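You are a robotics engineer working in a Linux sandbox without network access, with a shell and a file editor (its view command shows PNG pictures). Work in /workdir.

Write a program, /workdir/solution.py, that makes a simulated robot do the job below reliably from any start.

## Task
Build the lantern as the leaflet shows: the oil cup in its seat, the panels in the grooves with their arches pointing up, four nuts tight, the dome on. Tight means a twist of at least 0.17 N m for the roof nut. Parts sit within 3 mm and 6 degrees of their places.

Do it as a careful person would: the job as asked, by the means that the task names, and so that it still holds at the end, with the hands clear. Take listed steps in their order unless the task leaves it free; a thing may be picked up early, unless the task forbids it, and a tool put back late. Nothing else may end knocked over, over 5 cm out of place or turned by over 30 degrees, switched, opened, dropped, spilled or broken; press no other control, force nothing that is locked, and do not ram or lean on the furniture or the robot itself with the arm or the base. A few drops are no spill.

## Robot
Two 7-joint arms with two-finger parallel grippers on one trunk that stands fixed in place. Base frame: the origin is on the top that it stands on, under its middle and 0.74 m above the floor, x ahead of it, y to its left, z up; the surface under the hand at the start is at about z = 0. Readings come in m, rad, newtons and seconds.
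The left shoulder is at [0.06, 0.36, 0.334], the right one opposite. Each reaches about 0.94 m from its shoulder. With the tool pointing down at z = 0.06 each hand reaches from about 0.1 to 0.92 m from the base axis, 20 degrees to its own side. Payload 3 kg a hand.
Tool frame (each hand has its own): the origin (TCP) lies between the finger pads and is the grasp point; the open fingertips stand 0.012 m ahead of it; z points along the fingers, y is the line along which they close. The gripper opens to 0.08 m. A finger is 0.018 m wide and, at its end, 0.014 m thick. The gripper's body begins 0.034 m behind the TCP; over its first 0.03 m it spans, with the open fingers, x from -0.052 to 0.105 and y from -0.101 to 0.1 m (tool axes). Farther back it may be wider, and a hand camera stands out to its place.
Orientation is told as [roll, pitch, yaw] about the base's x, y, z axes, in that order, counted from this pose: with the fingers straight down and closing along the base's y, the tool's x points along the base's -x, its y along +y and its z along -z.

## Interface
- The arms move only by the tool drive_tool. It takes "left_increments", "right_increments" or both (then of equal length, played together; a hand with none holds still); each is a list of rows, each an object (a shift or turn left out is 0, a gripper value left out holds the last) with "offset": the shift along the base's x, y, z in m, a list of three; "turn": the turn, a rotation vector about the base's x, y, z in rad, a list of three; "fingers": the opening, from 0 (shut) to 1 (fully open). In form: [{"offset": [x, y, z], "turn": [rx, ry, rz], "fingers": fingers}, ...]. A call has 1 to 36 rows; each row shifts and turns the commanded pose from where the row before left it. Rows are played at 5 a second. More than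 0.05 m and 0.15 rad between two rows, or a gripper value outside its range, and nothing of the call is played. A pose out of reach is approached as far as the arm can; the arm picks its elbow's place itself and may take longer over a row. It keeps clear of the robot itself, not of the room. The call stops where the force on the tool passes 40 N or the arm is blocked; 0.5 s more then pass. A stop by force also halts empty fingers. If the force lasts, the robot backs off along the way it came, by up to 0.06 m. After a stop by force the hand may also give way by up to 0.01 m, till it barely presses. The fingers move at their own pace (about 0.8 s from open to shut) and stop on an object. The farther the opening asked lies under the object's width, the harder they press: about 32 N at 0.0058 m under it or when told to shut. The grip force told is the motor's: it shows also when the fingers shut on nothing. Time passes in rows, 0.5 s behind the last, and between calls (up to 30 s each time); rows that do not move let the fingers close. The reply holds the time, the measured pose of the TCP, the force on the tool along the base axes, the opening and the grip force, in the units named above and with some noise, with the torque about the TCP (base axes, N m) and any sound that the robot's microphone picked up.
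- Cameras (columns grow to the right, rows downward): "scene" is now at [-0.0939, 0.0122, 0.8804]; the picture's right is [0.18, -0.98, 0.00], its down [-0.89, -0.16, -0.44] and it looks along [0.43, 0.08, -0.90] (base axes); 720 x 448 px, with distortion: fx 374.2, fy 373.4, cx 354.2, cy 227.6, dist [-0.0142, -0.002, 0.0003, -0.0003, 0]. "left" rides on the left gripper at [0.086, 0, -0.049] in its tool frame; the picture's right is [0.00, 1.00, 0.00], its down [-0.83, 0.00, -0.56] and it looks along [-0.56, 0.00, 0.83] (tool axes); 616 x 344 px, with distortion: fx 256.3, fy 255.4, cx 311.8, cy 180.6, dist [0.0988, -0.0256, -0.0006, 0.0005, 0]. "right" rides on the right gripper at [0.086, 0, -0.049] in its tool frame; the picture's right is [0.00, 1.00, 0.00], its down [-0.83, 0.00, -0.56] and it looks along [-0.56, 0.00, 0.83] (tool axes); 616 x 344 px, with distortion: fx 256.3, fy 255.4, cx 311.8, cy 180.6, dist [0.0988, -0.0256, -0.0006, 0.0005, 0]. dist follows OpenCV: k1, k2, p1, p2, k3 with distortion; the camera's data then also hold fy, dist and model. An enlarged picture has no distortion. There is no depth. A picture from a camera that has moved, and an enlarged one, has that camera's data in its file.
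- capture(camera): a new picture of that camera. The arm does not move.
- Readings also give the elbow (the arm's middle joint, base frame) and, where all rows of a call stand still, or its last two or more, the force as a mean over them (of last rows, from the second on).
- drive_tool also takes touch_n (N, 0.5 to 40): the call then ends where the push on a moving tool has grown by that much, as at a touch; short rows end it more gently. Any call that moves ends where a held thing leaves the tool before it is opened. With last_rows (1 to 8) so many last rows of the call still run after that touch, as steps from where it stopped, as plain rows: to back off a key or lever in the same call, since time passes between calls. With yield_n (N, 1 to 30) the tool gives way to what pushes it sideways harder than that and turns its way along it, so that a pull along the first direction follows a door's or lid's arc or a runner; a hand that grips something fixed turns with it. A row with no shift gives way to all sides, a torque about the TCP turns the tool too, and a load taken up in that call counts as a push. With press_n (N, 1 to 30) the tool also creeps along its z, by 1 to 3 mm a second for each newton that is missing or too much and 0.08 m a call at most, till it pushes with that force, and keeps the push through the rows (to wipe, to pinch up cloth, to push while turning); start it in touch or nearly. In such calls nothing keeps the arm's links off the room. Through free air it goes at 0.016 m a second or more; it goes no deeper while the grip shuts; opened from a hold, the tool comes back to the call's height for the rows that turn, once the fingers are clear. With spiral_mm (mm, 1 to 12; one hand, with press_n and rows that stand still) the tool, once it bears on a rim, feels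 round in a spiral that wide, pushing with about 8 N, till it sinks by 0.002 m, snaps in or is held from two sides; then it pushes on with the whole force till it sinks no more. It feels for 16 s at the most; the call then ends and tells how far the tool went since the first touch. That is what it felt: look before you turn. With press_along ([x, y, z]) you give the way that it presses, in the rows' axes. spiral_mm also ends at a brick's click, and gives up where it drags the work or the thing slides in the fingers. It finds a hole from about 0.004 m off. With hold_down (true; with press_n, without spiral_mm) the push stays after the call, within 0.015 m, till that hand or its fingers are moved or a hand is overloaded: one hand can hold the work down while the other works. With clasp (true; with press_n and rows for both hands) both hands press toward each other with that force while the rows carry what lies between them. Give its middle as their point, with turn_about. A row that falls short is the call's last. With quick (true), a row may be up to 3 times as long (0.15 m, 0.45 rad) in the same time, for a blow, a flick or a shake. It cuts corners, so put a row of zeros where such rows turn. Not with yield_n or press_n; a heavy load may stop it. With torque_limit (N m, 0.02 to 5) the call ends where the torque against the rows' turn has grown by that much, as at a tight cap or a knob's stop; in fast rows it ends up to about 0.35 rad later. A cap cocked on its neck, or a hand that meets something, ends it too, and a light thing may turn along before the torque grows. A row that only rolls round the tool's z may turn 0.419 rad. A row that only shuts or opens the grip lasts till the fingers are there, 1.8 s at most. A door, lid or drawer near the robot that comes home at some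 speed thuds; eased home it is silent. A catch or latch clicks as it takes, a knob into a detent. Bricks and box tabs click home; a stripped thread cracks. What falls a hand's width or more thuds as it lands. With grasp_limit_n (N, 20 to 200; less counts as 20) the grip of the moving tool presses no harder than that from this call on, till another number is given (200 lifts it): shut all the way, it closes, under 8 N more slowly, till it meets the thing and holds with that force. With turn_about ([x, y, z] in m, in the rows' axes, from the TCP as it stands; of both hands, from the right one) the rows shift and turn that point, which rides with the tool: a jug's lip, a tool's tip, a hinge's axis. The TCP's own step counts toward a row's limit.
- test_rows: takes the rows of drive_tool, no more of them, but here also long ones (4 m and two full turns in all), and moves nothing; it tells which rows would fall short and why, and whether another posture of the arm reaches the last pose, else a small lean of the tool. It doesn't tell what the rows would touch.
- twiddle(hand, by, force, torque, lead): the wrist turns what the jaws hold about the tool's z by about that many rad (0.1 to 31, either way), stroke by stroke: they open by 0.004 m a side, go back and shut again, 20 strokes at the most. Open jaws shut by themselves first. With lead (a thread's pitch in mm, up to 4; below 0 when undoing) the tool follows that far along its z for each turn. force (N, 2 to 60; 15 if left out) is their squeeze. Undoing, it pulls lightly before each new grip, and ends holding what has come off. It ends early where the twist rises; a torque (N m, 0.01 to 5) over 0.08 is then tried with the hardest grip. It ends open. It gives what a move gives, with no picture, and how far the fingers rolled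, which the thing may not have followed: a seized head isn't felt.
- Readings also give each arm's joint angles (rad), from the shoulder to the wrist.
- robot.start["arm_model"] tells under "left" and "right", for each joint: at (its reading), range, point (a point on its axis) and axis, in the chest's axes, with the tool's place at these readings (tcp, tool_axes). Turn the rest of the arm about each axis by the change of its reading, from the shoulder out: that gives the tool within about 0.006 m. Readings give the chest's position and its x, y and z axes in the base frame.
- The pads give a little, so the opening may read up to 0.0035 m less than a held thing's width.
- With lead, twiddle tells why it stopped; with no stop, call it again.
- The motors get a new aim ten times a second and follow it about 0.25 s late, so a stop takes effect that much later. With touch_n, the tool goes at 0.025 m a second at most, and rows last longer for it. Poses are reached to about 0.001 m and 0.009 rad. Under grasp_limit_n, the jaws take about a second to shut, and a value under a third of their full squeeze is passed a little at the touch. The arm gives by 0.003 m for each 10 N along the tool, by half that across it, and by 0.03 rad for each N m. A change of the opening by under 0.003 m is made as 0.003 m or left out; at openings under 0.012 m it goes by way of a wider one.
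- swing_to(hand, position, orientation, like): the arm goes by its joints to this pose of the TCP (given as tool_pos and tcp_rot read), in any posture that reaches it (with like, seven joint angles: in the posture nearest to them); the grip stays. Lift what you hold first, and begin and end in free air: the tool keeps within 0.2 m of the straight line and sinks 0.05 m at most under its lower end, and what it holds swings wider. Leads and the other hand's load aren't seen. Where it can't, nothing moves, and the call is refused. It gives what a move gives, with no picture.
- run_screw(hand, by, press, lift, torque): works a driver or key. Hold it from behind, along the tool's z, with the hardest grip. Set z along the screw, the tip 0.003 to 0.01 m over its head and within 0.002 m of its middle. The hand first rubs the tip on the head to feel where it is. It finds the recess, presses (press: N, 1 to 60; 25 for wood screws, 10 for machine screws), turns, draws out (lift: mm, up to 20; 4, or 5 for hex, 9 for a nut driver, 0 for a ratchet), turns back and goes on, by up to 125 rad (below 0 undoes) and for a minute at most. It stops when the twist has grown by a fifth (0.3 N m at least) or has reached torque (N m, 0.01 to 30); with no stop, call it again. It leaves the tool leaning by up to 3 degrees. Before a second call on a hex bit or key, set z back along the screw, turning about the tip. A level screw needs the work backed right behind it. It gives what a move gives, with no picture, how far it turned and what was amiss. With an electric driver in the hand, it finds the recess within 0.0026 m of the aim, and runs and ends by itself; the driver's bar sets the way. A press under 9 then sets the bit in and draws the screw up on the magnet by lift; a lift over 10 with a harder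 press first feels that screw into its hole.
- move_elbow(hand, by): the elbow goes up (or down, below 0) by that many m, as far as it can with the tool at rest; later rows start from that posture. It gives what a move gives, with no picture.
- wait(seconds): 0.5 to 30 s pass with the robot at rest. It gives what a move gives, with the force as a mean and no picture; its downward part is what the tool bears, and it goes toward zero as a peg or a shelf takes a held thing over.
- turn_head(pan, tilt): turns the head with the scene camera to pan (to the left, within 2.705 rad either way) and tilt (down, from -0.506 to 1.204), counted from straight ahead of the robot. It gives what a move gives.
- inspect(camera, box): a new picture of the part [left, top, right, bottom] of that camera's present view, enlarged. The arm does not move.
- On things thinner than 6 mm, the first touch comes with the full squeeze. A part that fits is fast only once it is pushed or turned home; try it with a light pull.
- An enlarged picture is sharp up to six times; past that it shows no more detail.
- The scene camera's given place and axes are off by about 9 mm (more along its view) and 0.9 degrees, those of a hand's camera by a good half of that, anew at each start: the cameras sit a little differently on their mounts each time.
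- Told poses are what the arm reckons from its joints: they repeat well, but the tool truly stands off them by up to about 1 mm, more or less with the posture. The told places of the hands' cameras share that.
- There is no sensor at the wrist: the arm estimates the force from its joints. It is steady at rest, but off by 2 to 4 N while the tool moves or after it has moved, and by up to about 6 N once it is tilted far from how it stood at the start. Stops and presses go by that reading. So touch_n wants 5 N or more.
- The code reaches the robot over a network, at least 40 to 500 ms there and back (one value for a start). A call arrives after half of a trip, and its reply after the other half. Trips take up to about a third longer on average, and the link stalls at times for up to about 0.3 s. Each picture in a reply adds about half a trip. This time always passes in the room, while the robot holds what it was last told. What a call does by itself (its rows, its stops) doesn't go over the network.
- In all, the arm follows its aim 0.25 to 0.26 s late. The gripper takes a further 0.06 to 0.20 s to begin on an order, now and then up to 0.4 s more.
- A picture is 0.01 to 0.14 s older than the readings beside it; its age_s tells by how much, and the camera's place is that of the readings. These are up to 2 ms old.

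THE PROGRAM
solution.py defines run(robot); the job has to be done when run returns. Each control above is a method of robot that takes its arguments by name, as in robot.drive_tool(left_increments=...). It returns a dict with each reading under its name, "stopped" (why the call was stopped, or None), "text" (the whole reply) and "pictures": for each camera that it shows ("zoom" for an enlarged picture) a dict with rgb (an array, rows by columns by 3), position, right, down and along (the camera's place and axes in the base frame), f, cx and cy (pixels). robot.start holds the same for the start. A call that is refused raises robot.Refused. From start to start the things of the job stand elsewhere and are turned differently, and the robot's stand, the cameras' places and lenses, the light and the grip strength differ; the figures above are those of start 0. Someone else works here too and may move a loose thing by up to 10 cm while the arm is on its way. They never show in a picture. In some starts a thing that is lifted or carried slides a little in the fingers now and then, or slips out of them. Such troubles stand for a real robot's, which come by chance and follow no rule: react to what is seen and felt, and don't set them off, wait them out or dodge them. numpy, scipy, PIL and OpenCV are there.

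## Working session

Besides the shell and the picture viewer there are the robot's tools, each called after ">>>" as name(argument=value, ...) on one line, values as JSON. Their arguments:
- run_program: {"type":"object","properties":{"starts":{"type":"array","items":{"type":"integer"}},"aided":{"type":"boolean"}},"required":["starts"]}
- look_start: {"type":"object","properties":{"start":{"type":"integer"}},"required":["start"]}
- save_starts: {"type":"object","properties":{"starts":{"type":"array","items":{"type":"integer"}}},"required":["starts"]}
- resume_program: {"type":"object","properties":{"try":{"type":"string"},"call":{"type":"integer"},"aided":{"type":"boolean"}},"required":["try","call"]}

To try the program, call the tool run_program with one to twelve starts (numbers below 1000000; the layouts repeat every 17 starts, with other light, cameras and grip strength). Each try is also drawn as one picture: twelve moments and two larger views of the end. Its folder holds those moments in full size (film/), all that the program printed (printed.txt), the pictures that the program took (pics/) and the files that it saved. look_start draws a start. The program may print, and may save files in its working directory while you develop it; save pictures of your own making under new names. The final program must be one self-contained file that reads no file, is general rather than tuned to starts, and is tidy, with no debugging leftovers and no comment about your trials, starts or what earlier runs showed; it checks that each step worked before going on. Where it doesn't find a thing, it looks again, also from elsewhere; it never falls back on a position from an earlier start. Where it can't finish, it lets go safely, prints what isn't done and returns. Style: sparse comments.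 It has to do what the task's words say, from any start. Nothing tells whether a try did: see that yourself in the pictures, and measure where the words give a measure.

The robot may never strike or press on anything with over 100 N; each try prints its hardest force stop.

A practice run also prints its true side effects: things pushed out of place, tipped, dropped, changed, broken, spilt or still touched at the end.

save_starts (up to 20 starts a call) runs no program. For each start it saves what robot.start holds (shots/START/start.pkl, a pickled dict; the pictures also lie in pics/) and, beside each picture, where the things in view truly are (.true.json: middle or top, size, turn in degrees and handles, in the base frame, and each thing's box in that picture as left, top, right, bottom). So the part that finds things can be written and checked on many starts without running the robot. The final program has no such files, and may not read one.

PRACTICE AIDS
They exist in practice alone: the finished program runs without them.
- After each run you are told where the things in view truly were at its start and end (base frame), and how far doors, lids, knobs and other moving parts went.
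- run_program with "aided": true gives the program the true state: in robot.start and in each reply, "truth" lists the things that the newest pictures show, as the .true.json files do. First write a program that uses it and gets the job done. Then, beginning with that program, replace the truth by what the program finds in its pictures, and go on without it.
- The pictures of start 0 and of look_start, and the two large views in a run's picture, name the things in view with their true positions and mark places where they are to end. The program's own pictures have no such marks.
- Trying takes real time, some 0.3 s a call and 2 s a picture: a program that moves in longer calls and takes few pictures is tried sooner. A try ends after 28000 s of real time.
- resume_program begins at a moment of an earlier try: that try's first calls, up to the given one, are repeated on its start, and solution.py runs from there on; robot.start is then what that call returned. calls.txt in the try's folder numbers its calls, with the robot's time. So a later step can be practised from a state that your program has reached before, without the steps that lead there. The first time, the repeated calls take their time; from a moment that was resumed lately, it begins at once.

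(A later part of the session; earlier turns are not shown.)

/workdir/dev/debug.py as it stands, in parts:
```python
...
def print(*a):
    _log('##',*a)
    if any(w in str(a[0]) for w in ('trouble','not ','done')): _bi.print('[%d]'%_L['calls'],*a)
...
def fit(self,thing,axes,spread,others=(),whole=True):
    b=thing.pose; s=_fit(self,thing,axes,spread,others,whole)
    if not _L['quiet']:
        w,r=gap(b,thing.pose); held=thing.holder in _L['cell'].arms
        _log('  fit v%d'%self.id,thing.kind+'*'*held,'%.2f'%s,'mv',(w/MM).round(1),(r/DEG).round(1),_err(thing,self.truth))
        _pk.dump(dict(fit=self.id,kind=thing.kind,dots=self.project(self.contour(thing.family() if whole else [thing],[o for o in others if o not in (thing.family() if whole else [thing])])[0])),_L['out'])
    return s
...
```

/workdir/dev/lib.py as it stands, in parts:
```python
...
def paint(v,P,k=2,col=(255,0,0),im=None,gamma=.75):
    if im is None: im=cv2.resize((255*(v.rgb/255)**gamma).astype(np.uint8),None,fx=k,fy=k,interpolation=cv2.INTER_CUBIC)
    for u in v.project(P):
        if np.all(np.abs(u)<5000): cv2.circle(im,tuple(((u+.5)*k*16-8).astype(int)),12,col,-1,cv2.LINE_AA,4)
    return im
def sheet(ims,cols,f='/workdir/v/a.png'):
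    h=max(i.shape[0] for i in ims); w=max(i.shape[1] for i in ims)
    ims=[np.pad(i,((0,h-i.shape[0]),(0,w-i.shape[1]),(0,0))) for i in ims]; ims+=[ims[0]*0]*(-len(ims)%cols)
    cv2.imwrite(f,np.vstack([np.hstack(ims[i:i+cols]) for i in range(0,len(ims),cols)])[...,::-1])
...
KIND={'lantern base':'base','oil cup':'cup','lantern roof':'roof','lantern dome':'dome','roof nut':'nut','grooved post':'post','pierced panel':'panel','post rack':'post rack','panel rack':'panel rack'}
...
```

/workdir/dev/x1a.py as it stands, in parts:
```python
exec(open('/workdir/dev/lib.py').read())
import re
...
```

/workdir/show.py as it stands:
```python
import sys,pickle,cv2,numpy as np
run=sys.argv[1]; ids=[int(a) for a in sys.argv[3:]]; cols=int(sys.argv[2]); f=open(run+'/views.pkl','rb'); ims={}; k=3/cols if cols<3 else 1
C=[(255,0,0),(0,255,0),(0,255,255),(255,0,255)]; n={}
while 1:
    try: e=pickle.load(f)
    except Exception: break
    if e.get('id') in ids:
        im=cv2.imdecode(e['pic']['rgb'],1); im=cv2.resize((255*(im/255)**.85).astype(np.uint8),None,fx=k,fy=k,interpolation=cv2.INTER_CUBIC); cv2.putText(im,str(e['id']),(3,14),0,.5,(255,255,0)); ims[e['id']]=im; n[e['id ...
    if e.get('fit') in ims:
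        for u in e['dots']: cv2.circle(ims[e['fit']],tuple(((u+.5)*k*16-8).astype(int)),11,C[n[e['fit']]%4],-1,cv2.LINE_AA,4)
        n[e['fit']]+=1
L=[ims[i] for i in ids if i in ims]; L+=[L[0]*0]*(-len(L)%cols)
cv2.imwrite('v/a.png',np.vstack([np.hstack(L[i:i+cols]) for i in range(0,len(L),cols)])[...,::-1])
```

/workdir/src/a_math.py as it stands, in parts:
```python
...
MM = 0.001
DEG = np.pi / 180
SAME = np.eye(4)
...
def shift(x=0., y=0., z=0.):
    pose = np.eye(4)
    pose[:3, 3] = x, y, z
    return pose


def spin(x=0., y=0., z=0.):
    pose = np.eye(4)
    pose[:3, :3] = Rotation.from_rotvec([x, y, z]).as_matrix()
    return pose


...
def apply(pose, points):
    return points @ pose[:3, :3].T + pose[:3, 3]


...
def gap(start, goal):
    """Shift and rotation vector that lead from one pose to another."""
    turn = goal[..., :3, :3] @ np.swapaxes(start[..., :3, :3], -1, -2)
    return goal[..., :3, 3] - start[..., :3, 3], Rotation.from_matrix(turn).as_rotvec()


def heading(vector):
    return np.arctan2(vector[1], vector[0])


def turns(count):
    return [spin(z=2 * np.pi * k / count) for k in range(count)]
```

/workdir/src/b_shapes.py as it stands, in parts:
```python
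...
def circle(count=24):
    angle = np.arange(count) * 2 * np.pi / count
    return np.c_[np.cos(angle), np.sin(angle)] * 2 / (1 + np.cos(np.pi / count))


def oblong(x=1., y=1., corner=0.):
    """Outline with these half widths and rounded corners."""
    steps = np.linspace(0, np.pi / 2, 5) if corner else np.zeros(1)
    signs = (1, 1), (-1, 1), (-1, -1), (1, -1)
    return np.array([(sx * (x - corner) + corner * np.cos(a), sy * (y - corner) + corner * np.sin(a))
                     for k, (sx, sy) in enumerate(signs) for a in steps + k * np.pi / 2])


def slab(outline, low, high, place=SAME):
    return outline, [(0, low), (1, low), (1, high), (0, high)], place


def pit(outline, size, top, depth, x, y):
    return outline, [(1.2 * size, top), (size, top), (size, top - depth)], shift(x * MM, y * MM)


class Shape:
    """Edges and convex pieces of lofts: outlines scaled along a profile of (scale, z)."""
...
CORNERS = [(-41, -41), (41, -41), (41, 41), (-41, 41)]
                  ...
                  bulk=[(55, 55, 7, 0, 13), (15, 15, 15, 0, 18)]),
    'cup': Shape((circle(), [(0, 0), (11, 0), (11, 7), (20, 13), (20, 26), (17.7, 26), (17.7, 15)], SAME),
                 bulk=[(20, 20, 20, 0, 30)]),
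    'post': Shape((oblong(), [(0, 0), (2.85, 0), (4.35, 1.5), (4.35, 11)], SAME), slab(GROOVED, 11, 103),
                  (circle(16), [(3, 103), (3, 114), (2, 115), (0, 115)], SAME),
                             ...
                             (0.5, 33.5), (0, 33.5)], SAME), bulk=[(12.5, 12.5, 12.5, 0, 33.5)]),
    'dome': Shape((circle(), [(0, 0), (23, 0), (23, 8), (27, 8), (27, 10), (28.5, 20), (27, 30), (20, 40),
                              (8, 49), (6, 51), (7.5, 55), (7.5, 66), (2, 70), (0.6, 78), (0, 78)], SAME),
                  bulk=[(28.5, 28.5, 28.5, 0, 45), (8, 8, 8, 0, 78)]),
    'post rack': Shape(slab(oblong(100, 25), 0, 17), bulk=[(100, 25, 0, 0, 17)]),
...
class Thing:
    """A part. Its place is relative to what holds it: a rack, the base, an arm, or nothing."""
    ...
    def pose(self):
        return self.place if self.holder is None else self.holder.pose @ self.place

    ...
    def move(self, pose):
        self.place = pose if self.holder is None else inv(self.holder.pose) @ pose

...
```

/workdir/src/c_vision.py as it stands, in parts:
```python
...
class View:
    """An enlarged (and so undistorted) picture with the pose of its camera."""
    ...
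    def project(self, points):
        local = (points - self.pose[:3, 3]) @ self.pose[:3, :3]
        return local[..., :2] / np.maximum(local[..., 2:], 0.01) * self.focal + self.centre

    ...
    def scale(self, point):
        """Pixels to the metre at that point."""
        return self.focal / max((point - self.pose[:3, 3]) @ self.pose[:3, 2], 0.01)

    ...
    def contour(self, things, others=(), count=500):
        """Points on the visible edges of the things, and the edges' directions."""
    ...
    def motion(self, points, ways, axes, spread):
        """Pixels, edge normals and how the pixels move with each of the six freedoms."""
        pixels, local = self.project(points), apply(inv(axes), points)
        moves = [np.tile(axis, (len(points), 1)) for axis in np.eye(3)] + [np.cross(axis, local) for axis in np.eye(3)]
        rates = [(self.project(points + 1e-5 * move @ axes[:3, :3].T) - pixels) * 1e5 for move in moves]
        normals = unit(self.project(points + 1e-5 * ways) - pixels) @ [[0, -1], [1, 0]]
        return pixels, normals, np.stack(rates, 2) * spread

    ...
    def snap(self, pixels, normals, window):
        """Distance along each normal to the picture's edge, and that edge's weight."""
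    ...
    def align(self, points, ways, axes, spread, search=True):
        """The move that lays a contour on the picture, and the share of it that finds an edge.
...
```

```bash
cd /workdir && grep -v identify runs/022_start5/log.txt | cut -c1-170 | tail -42; python3 show.py runs/022_start5 3 $(grep -A2 'goto \[[0-9.]*\]$' runs/022_start5/log.txt | grep -o 'fit v[0-9]*' | cut -c6-)
```

```text
[5 5s] calibrate [-2.4   5.25 -1.11 -1.01  6.62 -5.  ] cpu 0.2
[7 6s] calibrate [ 1.39  5.04 -1.59  1.6  -3.71 -3.06] cpu 0.1
[23 21s] map_room (np.float64(0.745), np.float64(0.62), np.float64(-0.78), [(array([ 0.5 , -0.26]), 2)]) cpu 0.0
[23 21s] choose ('dome', 0.31, 'left', array([ 0.94,  0.7 ,  0.37,  1.43, -0.27,  1.06, -2.56]), 'tilt 0') cpu 1.0
[23 21s] fetch dome left  
[27 28s]   fit v27 dome 0.50 mv [-0.9  0.9  0. ] [0. 0. 0.] err [-1.1  1.2 -0. ] 0.0 tilt 0.0/0
[29 30s]   fit v29 dome 0.54 mv [ 0.1 -0.5  0. ] [0. 0. 0.] err [-0.9  0.7 -0. ] 0.0 tilt 0.0/0
[34 38s] goto [0.03 0.03]
[36 41s] goto [0.11]
[38 43s]   fit v38 dome* 0.37 mv [ 0.2 -0.6  1.4] [-0.  -0.2 -0. ] err [-1.3 -0.5  1.1] 0.0 tilt 0.4/0
[41 45s]   fit v41 dome* 0.43 mv [-0.2 -0.7 -0.8] [1.3 0.1 0. ] err [-1.3 -2.7  0.8] 0.0 tilt 1.4/0
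[42 48s] set_down left dome 
[46 54s]   fit v46 dome* 0.40 mv [-3.6  4.2 -7.1] [-3.  -3.4  0.1] err [-8.1  4.9 -6.4] 0.0 tilt 4.5/1
[48 57s] release left dome  
[52 61s]   fit v52 dome 0.56 mv [ 6.2 -3.6  0. ] [0. 0. 0.] err [-0.8  1.4  0. ] 0.0 tilt 0.0/0
[52 61s] choose ('cup', 0.23, 'left', array([ 0.62,  0.11,  0.65,  2.47, -0.12,  0.59, -2.82]), 'tilt 0') cpu 1.2
[52 61s] fetch cup left  
[54 65s]   fit v54 cup 0.70 mv [3.4 2.8 0. ] [0. 0. 0.] err [-0.1  1.   0. ] 0.0 tilt 0.0/0
[56 67s]   fit v56 cup 0.65 mv [ 0.  -0.9  0. ] [0. 0. 0.] err [-0.1  0.2  0. ] 0.0 tilt 0.0/0
[61 74s] goto [0.02 0.02]
[64 81s] goto [0.11]
[66 83s]   fit v66 cup* 0.48 mv [-1.4  2.6  1. ] [1.  0.1 0. ] err [-1.7  2.6  0.6] 0.0 tilt 1.0/0
[69 85s]   fit v69 cup* 0.41 mv [ 0.  -1.8  0.3] [ 0.6 -0.1 -0. ] err [-1.7  0.2  0.8] 0.0 tilt 1.6/0
[70 87s] set_down left cup 
[73 91s]   fit v73 cup* 0.48 mv [-2.1 -5.2 -4.9] [-1.7  0.5  0. ] err [-1.8 -4.4 -3.8] 0.0 tilt 1.9/1
[75 95s] release left cup  
[79 98s]   fit v79 cup 0.69 mv [-0.3  4.8  0. ] [0. 0. 0.] err [-2.   0.9  0. ] 0.0 tilt 0.0/0
[79 98s] choose ('roof', 0.03, 'left', array([ 0.67,  0.48,  0.03,  1.87, -0.02,  0.78, -0.95]), 'tilt 0') cpu 1.2
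[79 98s] fetch roof left  
[81 102s]   fit v81 roof 0.75 mv [-3.7  1.9  0. ] [0.  0.  0.1] err [-2.   0.2 -0. ] 0.0 tilt 0.0/0
[83 103s]   fit v83 roof 0.63 mv [ 0.5  0.5 -0. ] [0. 0. 0.] err [-1.5  0.7 -0. ] 0.1 tilt 0.0/0
[88 110s] goto [0.02 0.02]
[90 114s] goto [0.11]
[92 116s]   fit v92 roof* 0.42 mv [-1.7  0.3 -0.9] [-1.2  0.4 -0. ] err [-1.5  0.6 -1.2] 0.0 tilt 1.5/0
[95 118s]   fit v95 roof* 0.61 mv [0.5 0.4 1.9] [ 1.7 -0.3 -0. ] err [-1.2  0.2  1. ] 0.0 tilt 0.4/0
[96 121s] set_down left roof 
[99 125s]   fit v99 roof* 0.61 mv [-0.7  1.1 -1.1] [ 0.  -0.1 -0. ] err [-2.1  0.4 -0.3] 0.3 tilt 0.0/0
[101 129s] release left roof  
[105 132s]   fit v105 roof 0.69 mv [-0.5 -0.4  0. ] [ 0.   0.  -0.1] err [-2.5  0.   0. ] -0.3 tilt 0.0/0
[105 132s] END cpu 16.023964822
```

View /workdir/v/a.png

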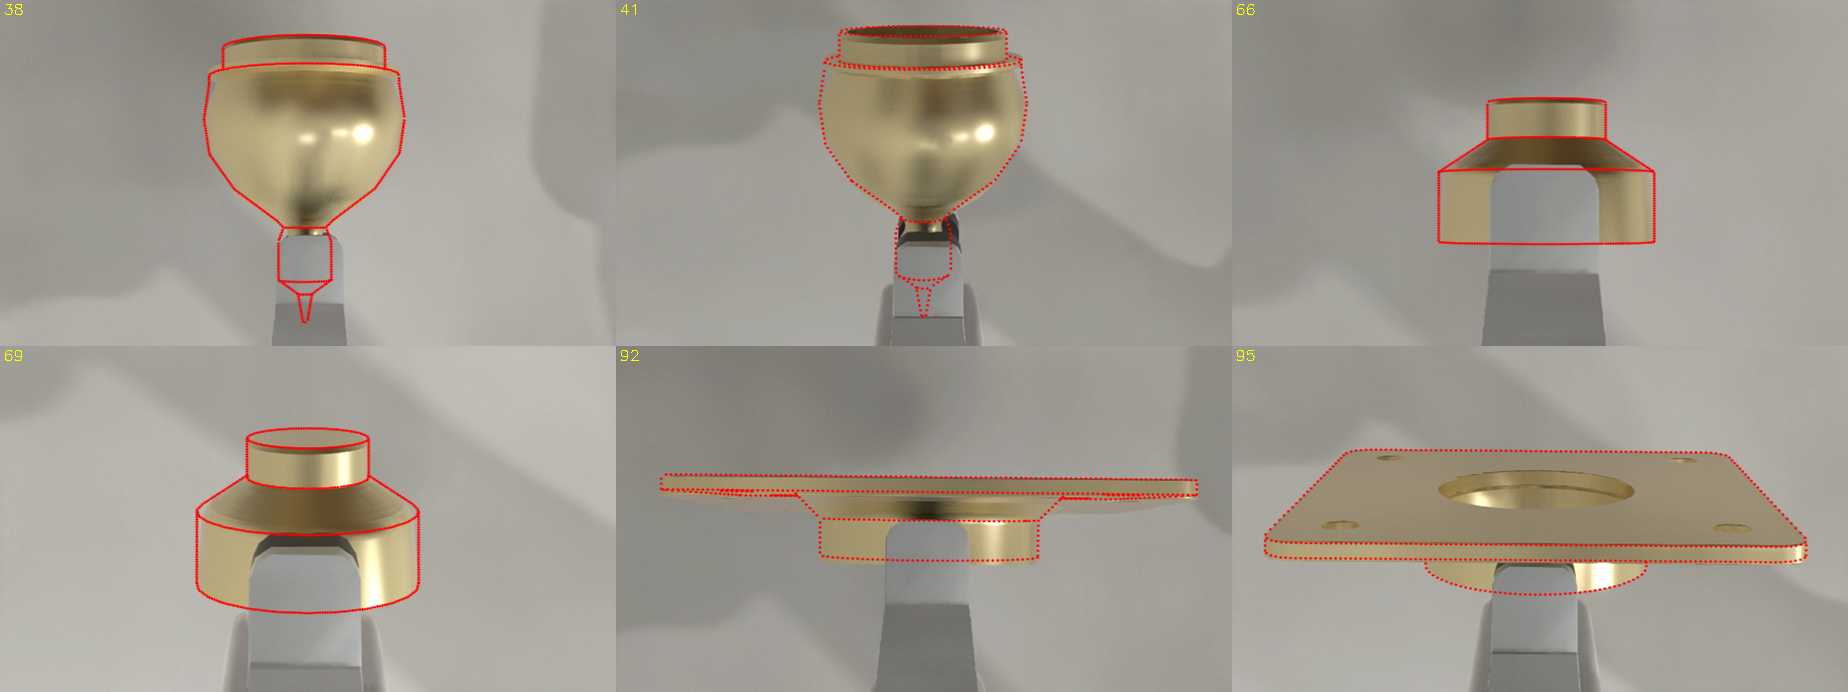

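```bash
cd /workdir && cat >> dev/lib.py <<'E'
def load_views(run):
    f=open(run+'/views.pkl','rb'); V={}
    while 1:
        try: e=pickle.load(f)
        except Exception: break
        if 'id' in e: V[e['id']]=e
    return V
def view_of(e):
    p=dict(e['pic']); p['rgb']=cv2.imdecode(p['rgb'],1); v=View(p,e['mount']); v.wood=e['wood']
    v.fingers=[Thing('finger', e['tool'] @ side @ shift(y=e['opening'] / 2)) for side in turns(2)]; return v
E
cat > dev/s2.py <<'E'
exec(open('/workdir/dev/lib.py').read())
V=load_views('runs/022_start5'); ims=[]
for i,kind,R,H in((39,'dome',34,84),(67,'cup',24,32),(93,'roof',60,24)):
    e=V[i]; v=view_of(e); T=[p for k,p,h in e['state'] if k==kind][0]
    t=[u for u in e['truth'] if KIND.get(u['name'])==kind][0]; print(t)
    P=np.array(t['centre'])+[-.0012,0,-t['size'][2]/2]
    k=9; r=np.arange(-R,R,1/k); z=np.arange(H,-4,-1/k); ax=v.pose[:3,0]*[1,1,0]
    pts=P+MM*(r[None,:,None]*ax+z[:,None,None]*np.array([0,0,1.]))
    im=cv2.remap(v.rgb,v.project(pts).astype(np.float32),None,cv2.INTER_CUBIC).clip(0,255).astype(np.uint8); g=im.copy()
    for a in range(-60,61,5): 
        if abs(a)<R: cv2.line(g,(int((a+R)*k),0),(int((a+R)*k),2000),(0,0,255) if a%10==0 else (0,160,255))
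    for a in range(0,H,5): cv2.line(g,(0,int((H-a)*k)),(2000,int((H-a)*k)),(0,0,255) if a%10==0 else (0,160,255)); cv2.putText(g,str(a),(0,int((H-a)*k)),0,.4,(255,0,0))
    ims.append(cv2.addWeighted(im,.6,g,.4,0))
    f=im.astype(float); m=(f[...,1]-f[...,2])/(f[...,1]+10)>.11
    print(kind,[(round(float(z[j]),1),round(float(r[m[j]].max()-r[m[j]].min())/2,1)) for j in range(len(z)-1,0,-k) if m[j].sum()>5])
sheet([ims[0],np.vstack([np.pad(i,((0,0),(0,1080-i.shape[1]),(0,0))) for i in ims[1:]])],2)
E
python3 dev/s2.py
```

```text
{'name': 'lantern dome', 'centre': [0.422, 0.1, 0.274], 'size': [0.057, 0.057, 0.078], 'yaw': 156.0, 'tilt': 0, 'foot_top_z': [0.235, 0.313]}
dome [(-1.9, 16.8), (-0.9, 20.4), (0.1, 21.8), (1.1, 22.9), (2.1, 23.2), (3.1, 23.2), (4.1, 23.2), (5.1, 23.6), (6.1, 26.4), (7.1, 27.4), (8.1, 27.4), (9.1, 27.3), (10.1, 26.3), (11.1, 25.3), (12.1, 25.6), (13.1, 26.0), (14.1, 26.3), (15.1, 26.8), (16.1, 27.2), (17.1, 27.6), (18.1, 28.0), (19.1, 28.2), (20.1, 28.4), (21.1, 28.6), (22.1, 28.7), (23.1, 28.7), (24.1, 28.6), (25.1, 28.6), (26.1, 28.3), (27.1, 28.1), (28.1, 27.7), (29.1, 27.4), (30.1, 26.8), (31.1, 26.3), (32.1, 25.7), (33.1, 25.1), (34.1, 24.5), (35.1, 23.9), (36.1, 23.3), (37.1, 22.7), (38.1, 22.1), (39.1, 21.5), (40.1, 20.8), (41.1, 20.1), (42.1, 19.3), (43.1, 18.4), (44.1, 17.4), (45.1, 16.1), (46.1, 14.7), (47.1, 13.2), (48.1, 11.6), (49.1, 10.1), (50.1, 8.6), (51.1, 7.0), (52.1, 5.8), (53.1, 5.2), (54.1, 5.8)]
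{'name': 'oil cup', 'centre': [0.42, 0.1, 0.289], 'size': [0.04, 0.04, 0.026], 'yaw': 154.0, 'tilt': 0, 'foot_top_z': [0.275, 0.302]}
cup [(0.1, 8.3), (1.1, 10.6), (2.1, 10.9), (3.1, 10.9), (4.1, 10.9), (5.1, 10.9), (6.1, 10.9), (7.1, 10.9), (8.1, 11.6), (9.1, 12.9), (10.1, 14.3), (11.1, 15.6), (12.1, 16.9), (13.1, 18.1), (14.1, 18.7), (15.1, 18.9), (16.1, 19.1), (17.1, 19.2), (18.1, 19.2), (19.1, 19.3), (20.1, 19.4), (21.1, 19.4), (22.1, 19.5), (23.1, 19.6), (24.1, 19.7), (25.1, 19.7), (26.1, 19.8)]
{'name': 'lantern roof', 'centre': [0.42, 0.1, 0.289], 'size': [0.11, 0.11, 0.018], 'yaw': 180.0, 'tilt': 0, 'foot_top_z': [0.279, 0.298]}
roof [(-2.9, 26.2), (-1.9, 59.9), (-0.9, 59.9), (0.1, 59.9), (1.1, 59.9), (2.1, 59.9), (3.1, 54.1), (4.1, 33.2), (5.1, 32.3), (6.1, 33.9), (7.1, 28.0), (8.1, 27.2), (9.1, 26.9), (10.1, 26.9), (11.1, 26.9), (12.1, 26.9), (13.1, 26.9), (14.1, 26.8), (15.1, 26.9), (16.1, 26.8), (17.1, 26.9), (18.1, 26.9), (19.1, 1.6)]
```

View /workdir/v/a.png

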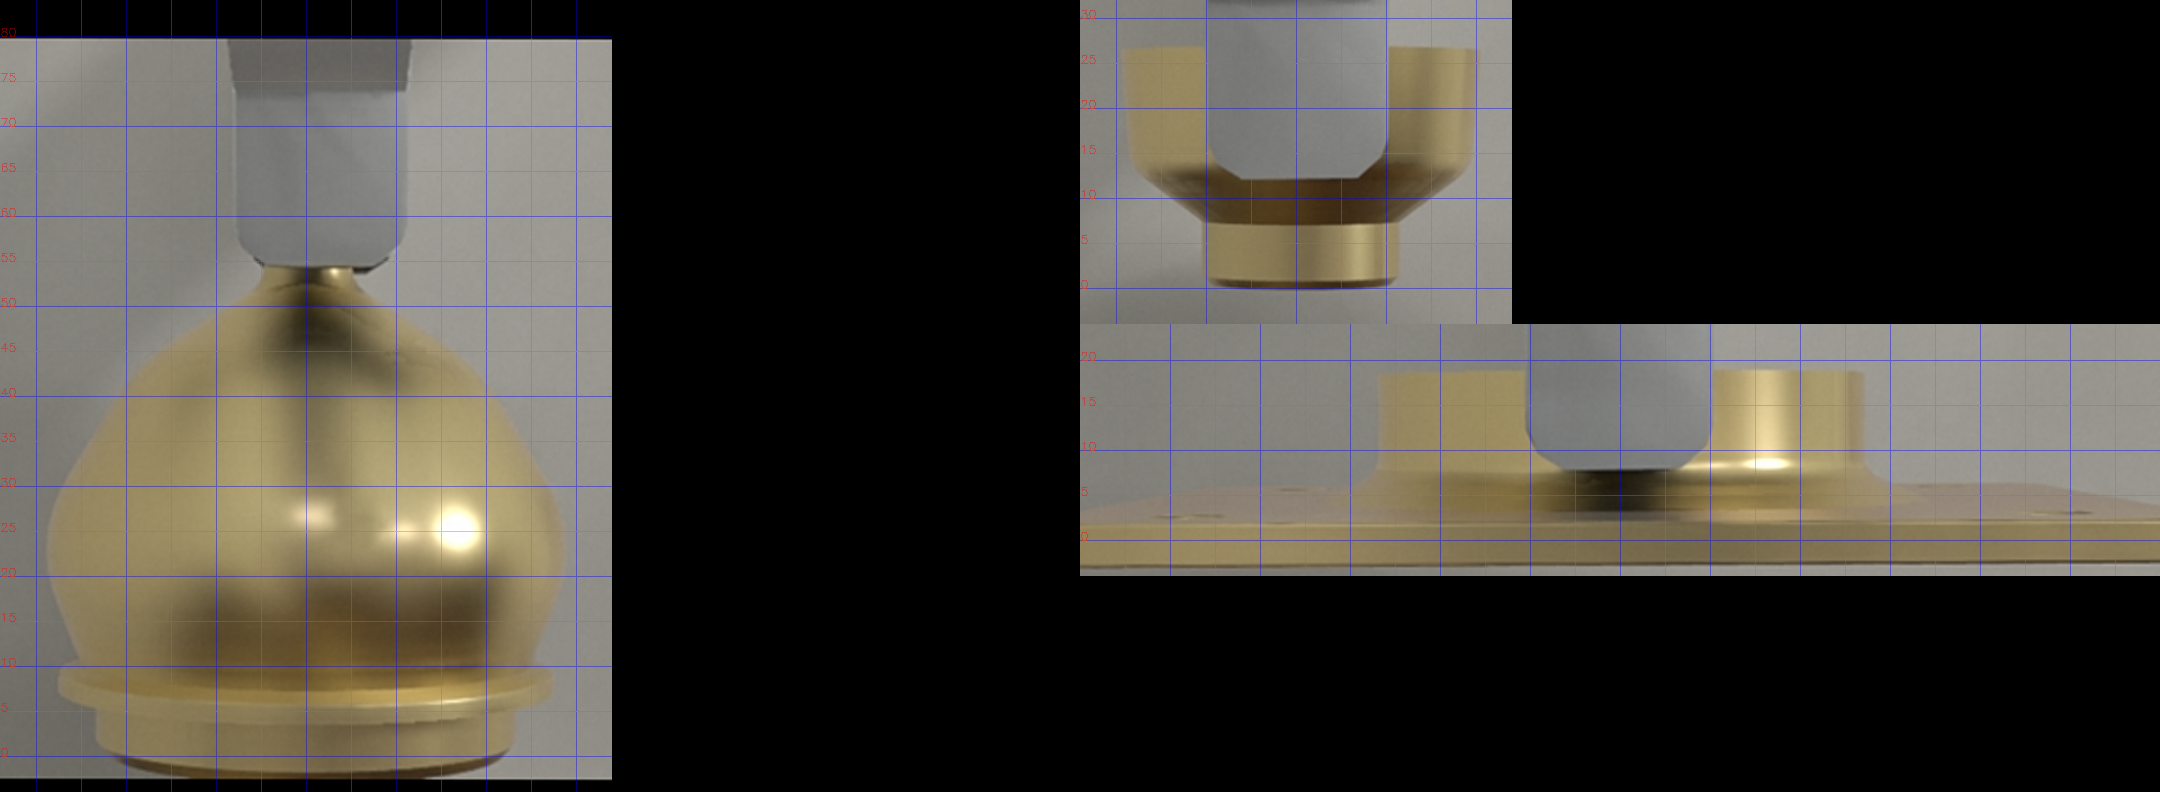

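```bash
cd /workdir && python3 - <<'E'
exec(open('/workdir/dev/lib.py').read())
V=load_views('runs/017_start5')
for i in (260,309,463):
    if i in V: print(i,[(t['name'][-4:],t['centre'][2],t['size'],t['foot_top_z']) for t in V[i]['truth'] if t['centre'][2]>.04 or 'base' in t['name']][:9])
E
python3 - <<'E'
p='/workdir/src/b_shapes.py'; s=open(p).read()
a=s.index("    'cup': Shape"); b=s.index("    'post': Shape")
s=s[:a]+"""    'cup': Shape((circle(), [(0, 0), (10.9, 0), (10.9, 7.2), (18.7, 13.3), (19.8, 26.4), (17.7, 26.4), (17, 15)], SAME),
                 bulk=[(20, 20, 20, 0, 30)]),
"""+s[b:]
a=s.index("    'dome': Shape"); b=s.index("                  bulk=[(28.5")
s=s[:a]+"""    'dome': Shape((circle(), [(0, 0), (23, 0), (23, 7), (27.3, 7), (27.3, 9), (25, 10.5), (27.9, 18), (28.6, 23),
                              (27.6, 28.5), (20.8, 40), (17.4, 44), (5, 52.5), (5, 54), (7.5, 57), (7.5, 66), (2, 70),
                              (0.6, 78), (0, 78)], SAME),
"""+s[b:]
open(p,'w').write(s)
E
cat > dev/s3.py <<'E'
exec(open('/workdir/dev/lib.py').read())
# s3.py run:id:kind ... : overlay at the true place, refitted without z
ims=[]; C={}
for a in sys.argv[1:]:
    run,i,kind=a.split(':'); run=glob.glob(f'runs/{run}*')[0]; V=C.setdefault(run,None) or load_views(run); C[run]=V
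    e=V[int(i)]; v=view_of(e); L=[p for k,p,h in e['state'] if k==kind]; c=v.pose[:3,3]+v.pose[:3,2]*.15
    T=min(L,key=lambda p:norm(p[:3,3]-c)).copy(); t=min([u for u in e['truth'] if KIND.get(u['name'])==kind],key=lambda u:norm(u['centre']-T[:3,3]))
    if T[2,2]>.9: T=shift(t['centre'][0]-.001,t['centre'][1],t['foot_top_z'][0])@spin(z=heading(T[:3,0]))
    th=Thing(kind,T); s=v.fit(th,th.pose,[.002,.002,0,0,0,.02*(kind in('roof','base'))]); print(a,round(s,2),gap(T,th.pose)[0]/MM)
    ims.append(paint(v,v.contour([th])[0][::2],1.6))
sheet(ims,2)
E
python3 dev/s3.py 022:29:dome 022:46:dome 022:73:cup 022:56:cup 022:83:roof 022:99:roof
```

```text
260 [('base', 0.009, [0.11, 0.11, 0.018], [0.0, 0.018]), ('roof', 0.114, [0.11, 0.11, 0.018], [0.105, 0.123]), ('post', 0.06, [0.014, 0.014, 0.115], [0.002, 0.117]), ('anel', 0.059, [0.074, 0.002, 0.091], [0.013, 0.104]), ('post', 0.06, [0.014, 0.014, 0.115], [0.002, 0.117]), ('anel', 0.059, [0.074, 0.002, 0.091], [0.013, 0.104]), ('post', 0.06, [0.014, 0.014, 0.115], [0.002, 0.117]), ('anel', 0.059, [0.074, 0.002, 0.091], [0.013, 0.104]), ('post', 0.06, [0.014, 0.014, 0.115], [0.002, 0.117])]
309 [('base', 0.009, [0.11, 0.11, 0.018], [0.0, 0.018]), ('roof', 0.114, [0.11, 0.11, 0.018], [0.105, 0.123]), ('post', 0.06, [0.014, 0.014, 0.115], [0.002, 0.117]), ('anel', 0.059, [0.074, 0.002, 0.091], [0.013, 0.104]), ('post', 0.06, [0.014, 0.014, 0.115], [0.002, 0.117]), ('anel', 0.059, [0.074, 0.002, 0.091], [0.013, 0.104]), ('post', 0.06, [0.014, 0.014, 0.115], [0.002, 0.117]), ('anel', 0.059, [0.074, 0.002, 0.091], [0.013, 0.104]), ('post', 0.06, [0.014, 0.014, 0.115], [0.002, 0.117])]
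463 [('base', 0.009, [0.11, 0.11, 0.018], [0.0, 0.018]), ('roof', 0.114, [0.11, 0.11, 0.018], [0.105, 0.123]), ('post', 0.06, [0.014, 0.014, 0.115], [0.002, 0.117]), ('anel', 0.059, [0.074, 0.002, 0.091], [0.013, 0.104]), ('post', 0.06, [0.014, 0.014, 0.115], [0.002, 0.117]), ('anel', 0.059, [0.074, 0.002, 0.091], [0.013, 0.104]), ('post', 0.06, [0.014, 0.014, 0.115], [0.002, 0.117]), ('anel', 0.059, [0.074, 0.002, 0.091], [0.013, 0.104]), ('post', 0.06, [0.014, 0.014, 0.115], [0.002, 0.117])]
022:29:dome 0.61 [0.11 0.81 0.  ]
022:46:dome 0.48 [0.05 0.29 0.  ]
022:73:cup 0.49 [-0.57  0.36  0.  ]
022:56:cup 0.62 [ 1.16 -0.24  0.  ]
022:83:roof 0.63 [-0.48  0.71  0.  ]
022:99:roof 0.58 [-1.07  0.54  0.  ]
```

View /workdir/v/a.png

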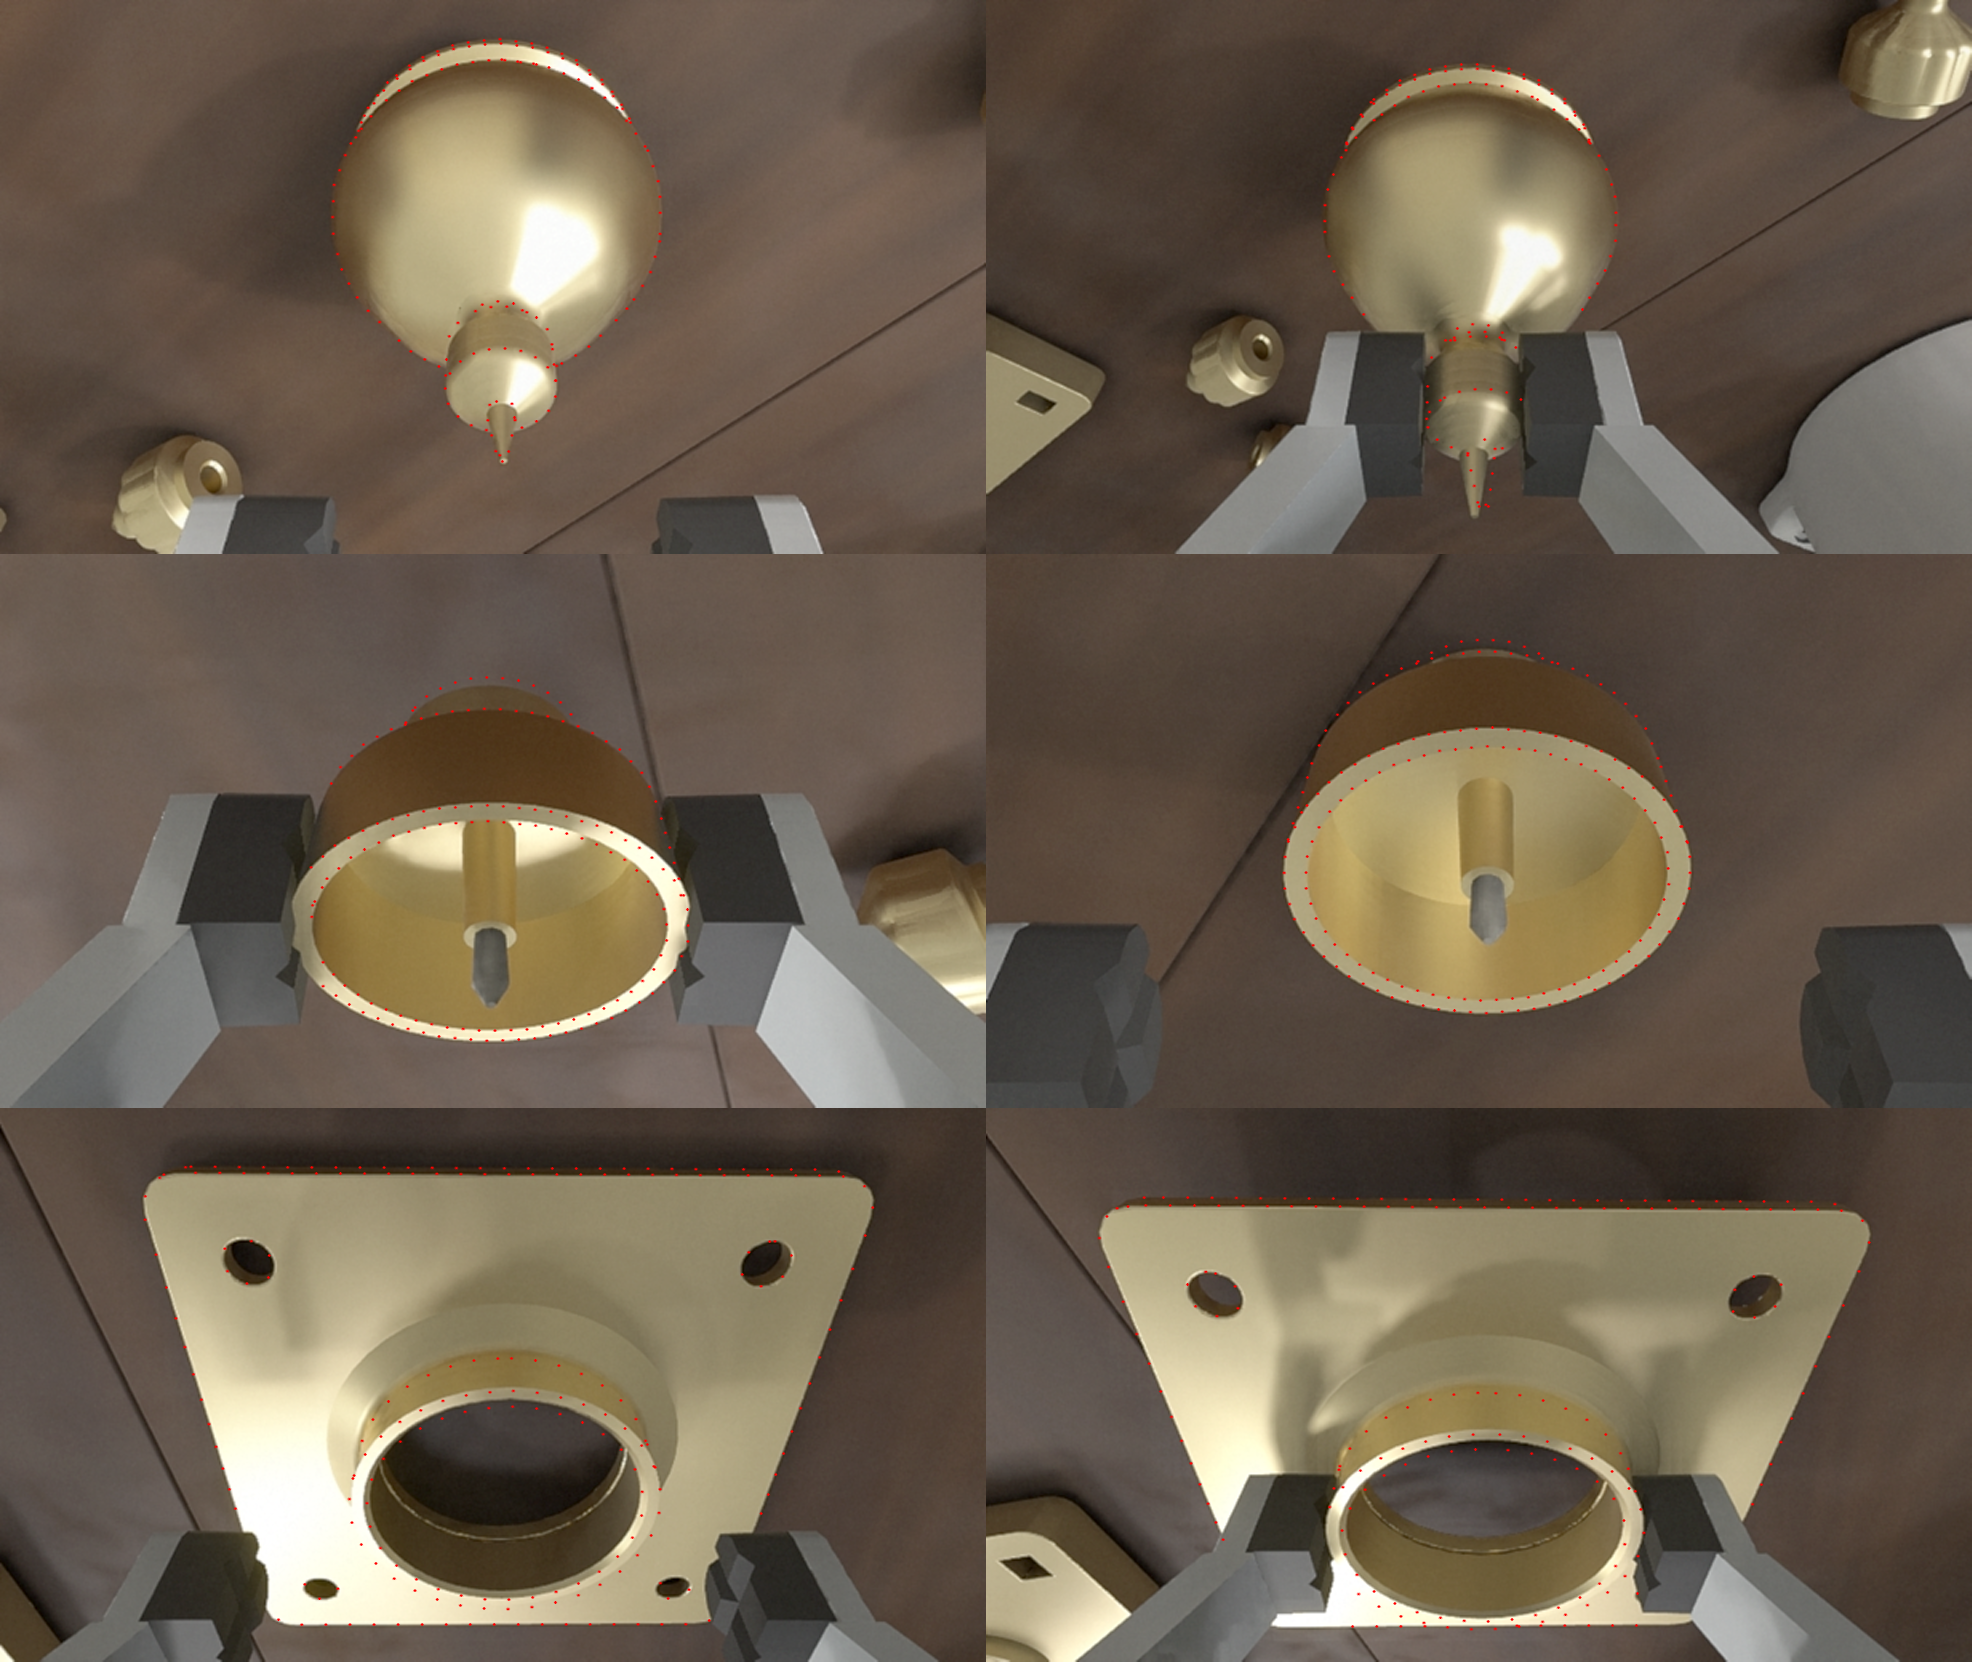

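```bash
cd /workdir && cat > dev/s4.py <<'E'
exec(open('/workdir/dev/lib.py').read())
import re
kind=sys.argv[1]
def make(p):
    if kind=='roof': return Shape(slab(oblong(55,55,p[6]),0,p[0]),(circle(32),[(p[4],p[0]),(p[2],p[5]),(p[2],p[1]),(p[3],p[1]),(p[3],9)],SAME),*[pit(circle(12),p[7],p[0],3,*c) for c in CORNERS])
    if kind=='cup': return Shape((circle(),[(0,p[0]),(p[1],p[0]),(p[1],7.2),(p[2],p[3]),(p[4],p[5]),(p[6],p[5]),(17,15)],SAME))
    if kind=='nut': return Shape((circle(),[(0,p[0]),(p[1],p[0]),(p[1],3),(p[2],p[3]),(p[4],p[5]),(p[6],p[7]),(p[8],p[9]),(.5,p[10]),(0,p[10])],SAME))
    if kind=='base': return Shape(slab(oblong(55,55,p[0]),p[1],p[2]),(circle(),[(p[3],p[2]),(p[3],p[4]),(p[5],p[4]),(p[5],13)],SAME),*[pit(oblong(),p[6],p[2],10,*c) for c in CORNERS])
p=np.array({'roof':[3.5,18,27,24,33,9,7,3.85],'cup':[.5,10.9,18.7,13.3,19.8,26.4,17.7],'nut':[0,8.6,12.3,5,12.3,17.7,4.2,24,4.7,27.7,33.5],'base':[7,0,13,14.7,18,12,4.75]}[kind],float)
cases=[]
for run in sys.argv[2:]:
    run=glob.glob(f'runs/{run}*')[0]; V=load_views(run); ids=sorted({int(m) for m in re.findall(r'fit v(\d+) '+kind+r'\b',open(run+'/log.txt').read())})
    for i in ids:
        e=V[i]; v=view_of(e); T=[u for u in e['truth'] if KIND.get(u['name'])==kind]
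        if not T or abs(v.pose[2,2])<.5: continue
        if kind=='base' and any(h=='base' for k,_,h in e['state']): continue
        t=min(T,key=lambda u:norm(v.project(np.array(u['centre']))-v.size/2))
        if t['tilt']>1 or v.scale(np.array(t['centre']))<1500: continue
        th=Thing(kind,shift(t['centre'][0]-.001,t['centre'][1],t['foot_top_z'][0])@spin(z=t['yaw']*DEG)); th.shape=make(p)
        v.fit(th,th.pose,[.002,.002,.0003,0,0,.02*(kind in('roof','base'))]); cases.append((v,th))
cases=cases[::len(cases)//12+1]; print(len(cases))
def score(p,keep=False):
    S=make(p); tot=[]
    for v,th in cases:
        th.shape=S; P,W=v.contour([th],count=250); sp=np.array([.002,.002,.0003,0,0,.02*(kind in('roof','base'))])
        mv,s=v.align(P,W,th.pose,sp,False); px,n,_=v.motion(apply(mv,P),W,th.pose,sp); er,w=v.snap(px,n,4)
        tot.append(np.mean(w*np.exp(-(er/v.scale(P.mean(0))/.0004)**2)))
        if keep: th.move(mv@th.pose)
    return np.mean(tot)
best=score(p); print(best)
for step in(.8,.4,.4,.2):
    for k in range(len(p)):
        for sg in(1,-1):
            q=p.copy(); q[k]+=sg*step; s=score(q)
            if s>best+.001: best,p=s,q; break
    best=score(p,True); print(step,round(best,3),p)
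E
(python3 dev/s4.py roof 022 017 & python3 dev/s4.py cup 022 017 016 015; wait) 2>&1; (python3 dev/s4.py nut 017 > /tmp/n.txt & python3 dev/s4.py base 017 016 015 013 012; wait; cat /tmp/n.txt)
```

```text
9
0.6255124852553902
0.8 0.654 [ 3.5  17.2  27.   24.8  33.    9.    7.    3.85]
0.4 0.675 [ 3.1  17.2  27.   24.8  33.    9.    6.6   3.85]
0.4 0.677 [ 3.1  17.6  27.   24.8  33.    9.    6.6   3.85]
0.2 0.696 [ 3.3  17.6  27.   24.8  33.    9.2   6.6   3.85]
10
0.7404378769949634
0.8 0.783 [ 1.3 10.9 18.7 14.1 19.8 26.4 17.7]
0.4 0.788 [ 1.7 10.9 18.7 14.1 19.8 26.4 17.7]
0.4 0.79 [ 1.7 10.9 18.7 14.1 19.8 26.4 17.7]
0.2 0.818 [ 1.7 10.9 18.7 13.9 20.  26.4 17.7]
5
0.558142461732765
0.8 0.578 [ 6.2   0.   13.   14.7  18.   12.8   4.75]
0.4 0.609 [ 6.2  -0.4  13.   14.7  18.   12.4   4.75]
0.4 0.611 [ 6.2  -0.4  13.   14.7  18.   12.4   4.75]
0.2 0.611 [ 6.2  -0.4  13.   14.7  18.   12.4   4.75]
7
0.6040275518116481
0.8 0.637 [ 0.   8.6 12.3  5.  12.3 16.9  4.2 24.8  4.7 27.7 34.3]
0.4 0.674 [-0.4  8.6 12.3  5.  12.3 16.9  4.6 24.8  4.7 28.1 33.9]
0.4 0.677 [-0.4  8.6 12.3  5.  12.3 16.9  4.6 24.8  4.7 28.1 34.3]
0.2 0.686 [-0.4  8.6 12.3  5.  12.1 16.9  4.8 25.   4.7 28.1 34.3]
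```

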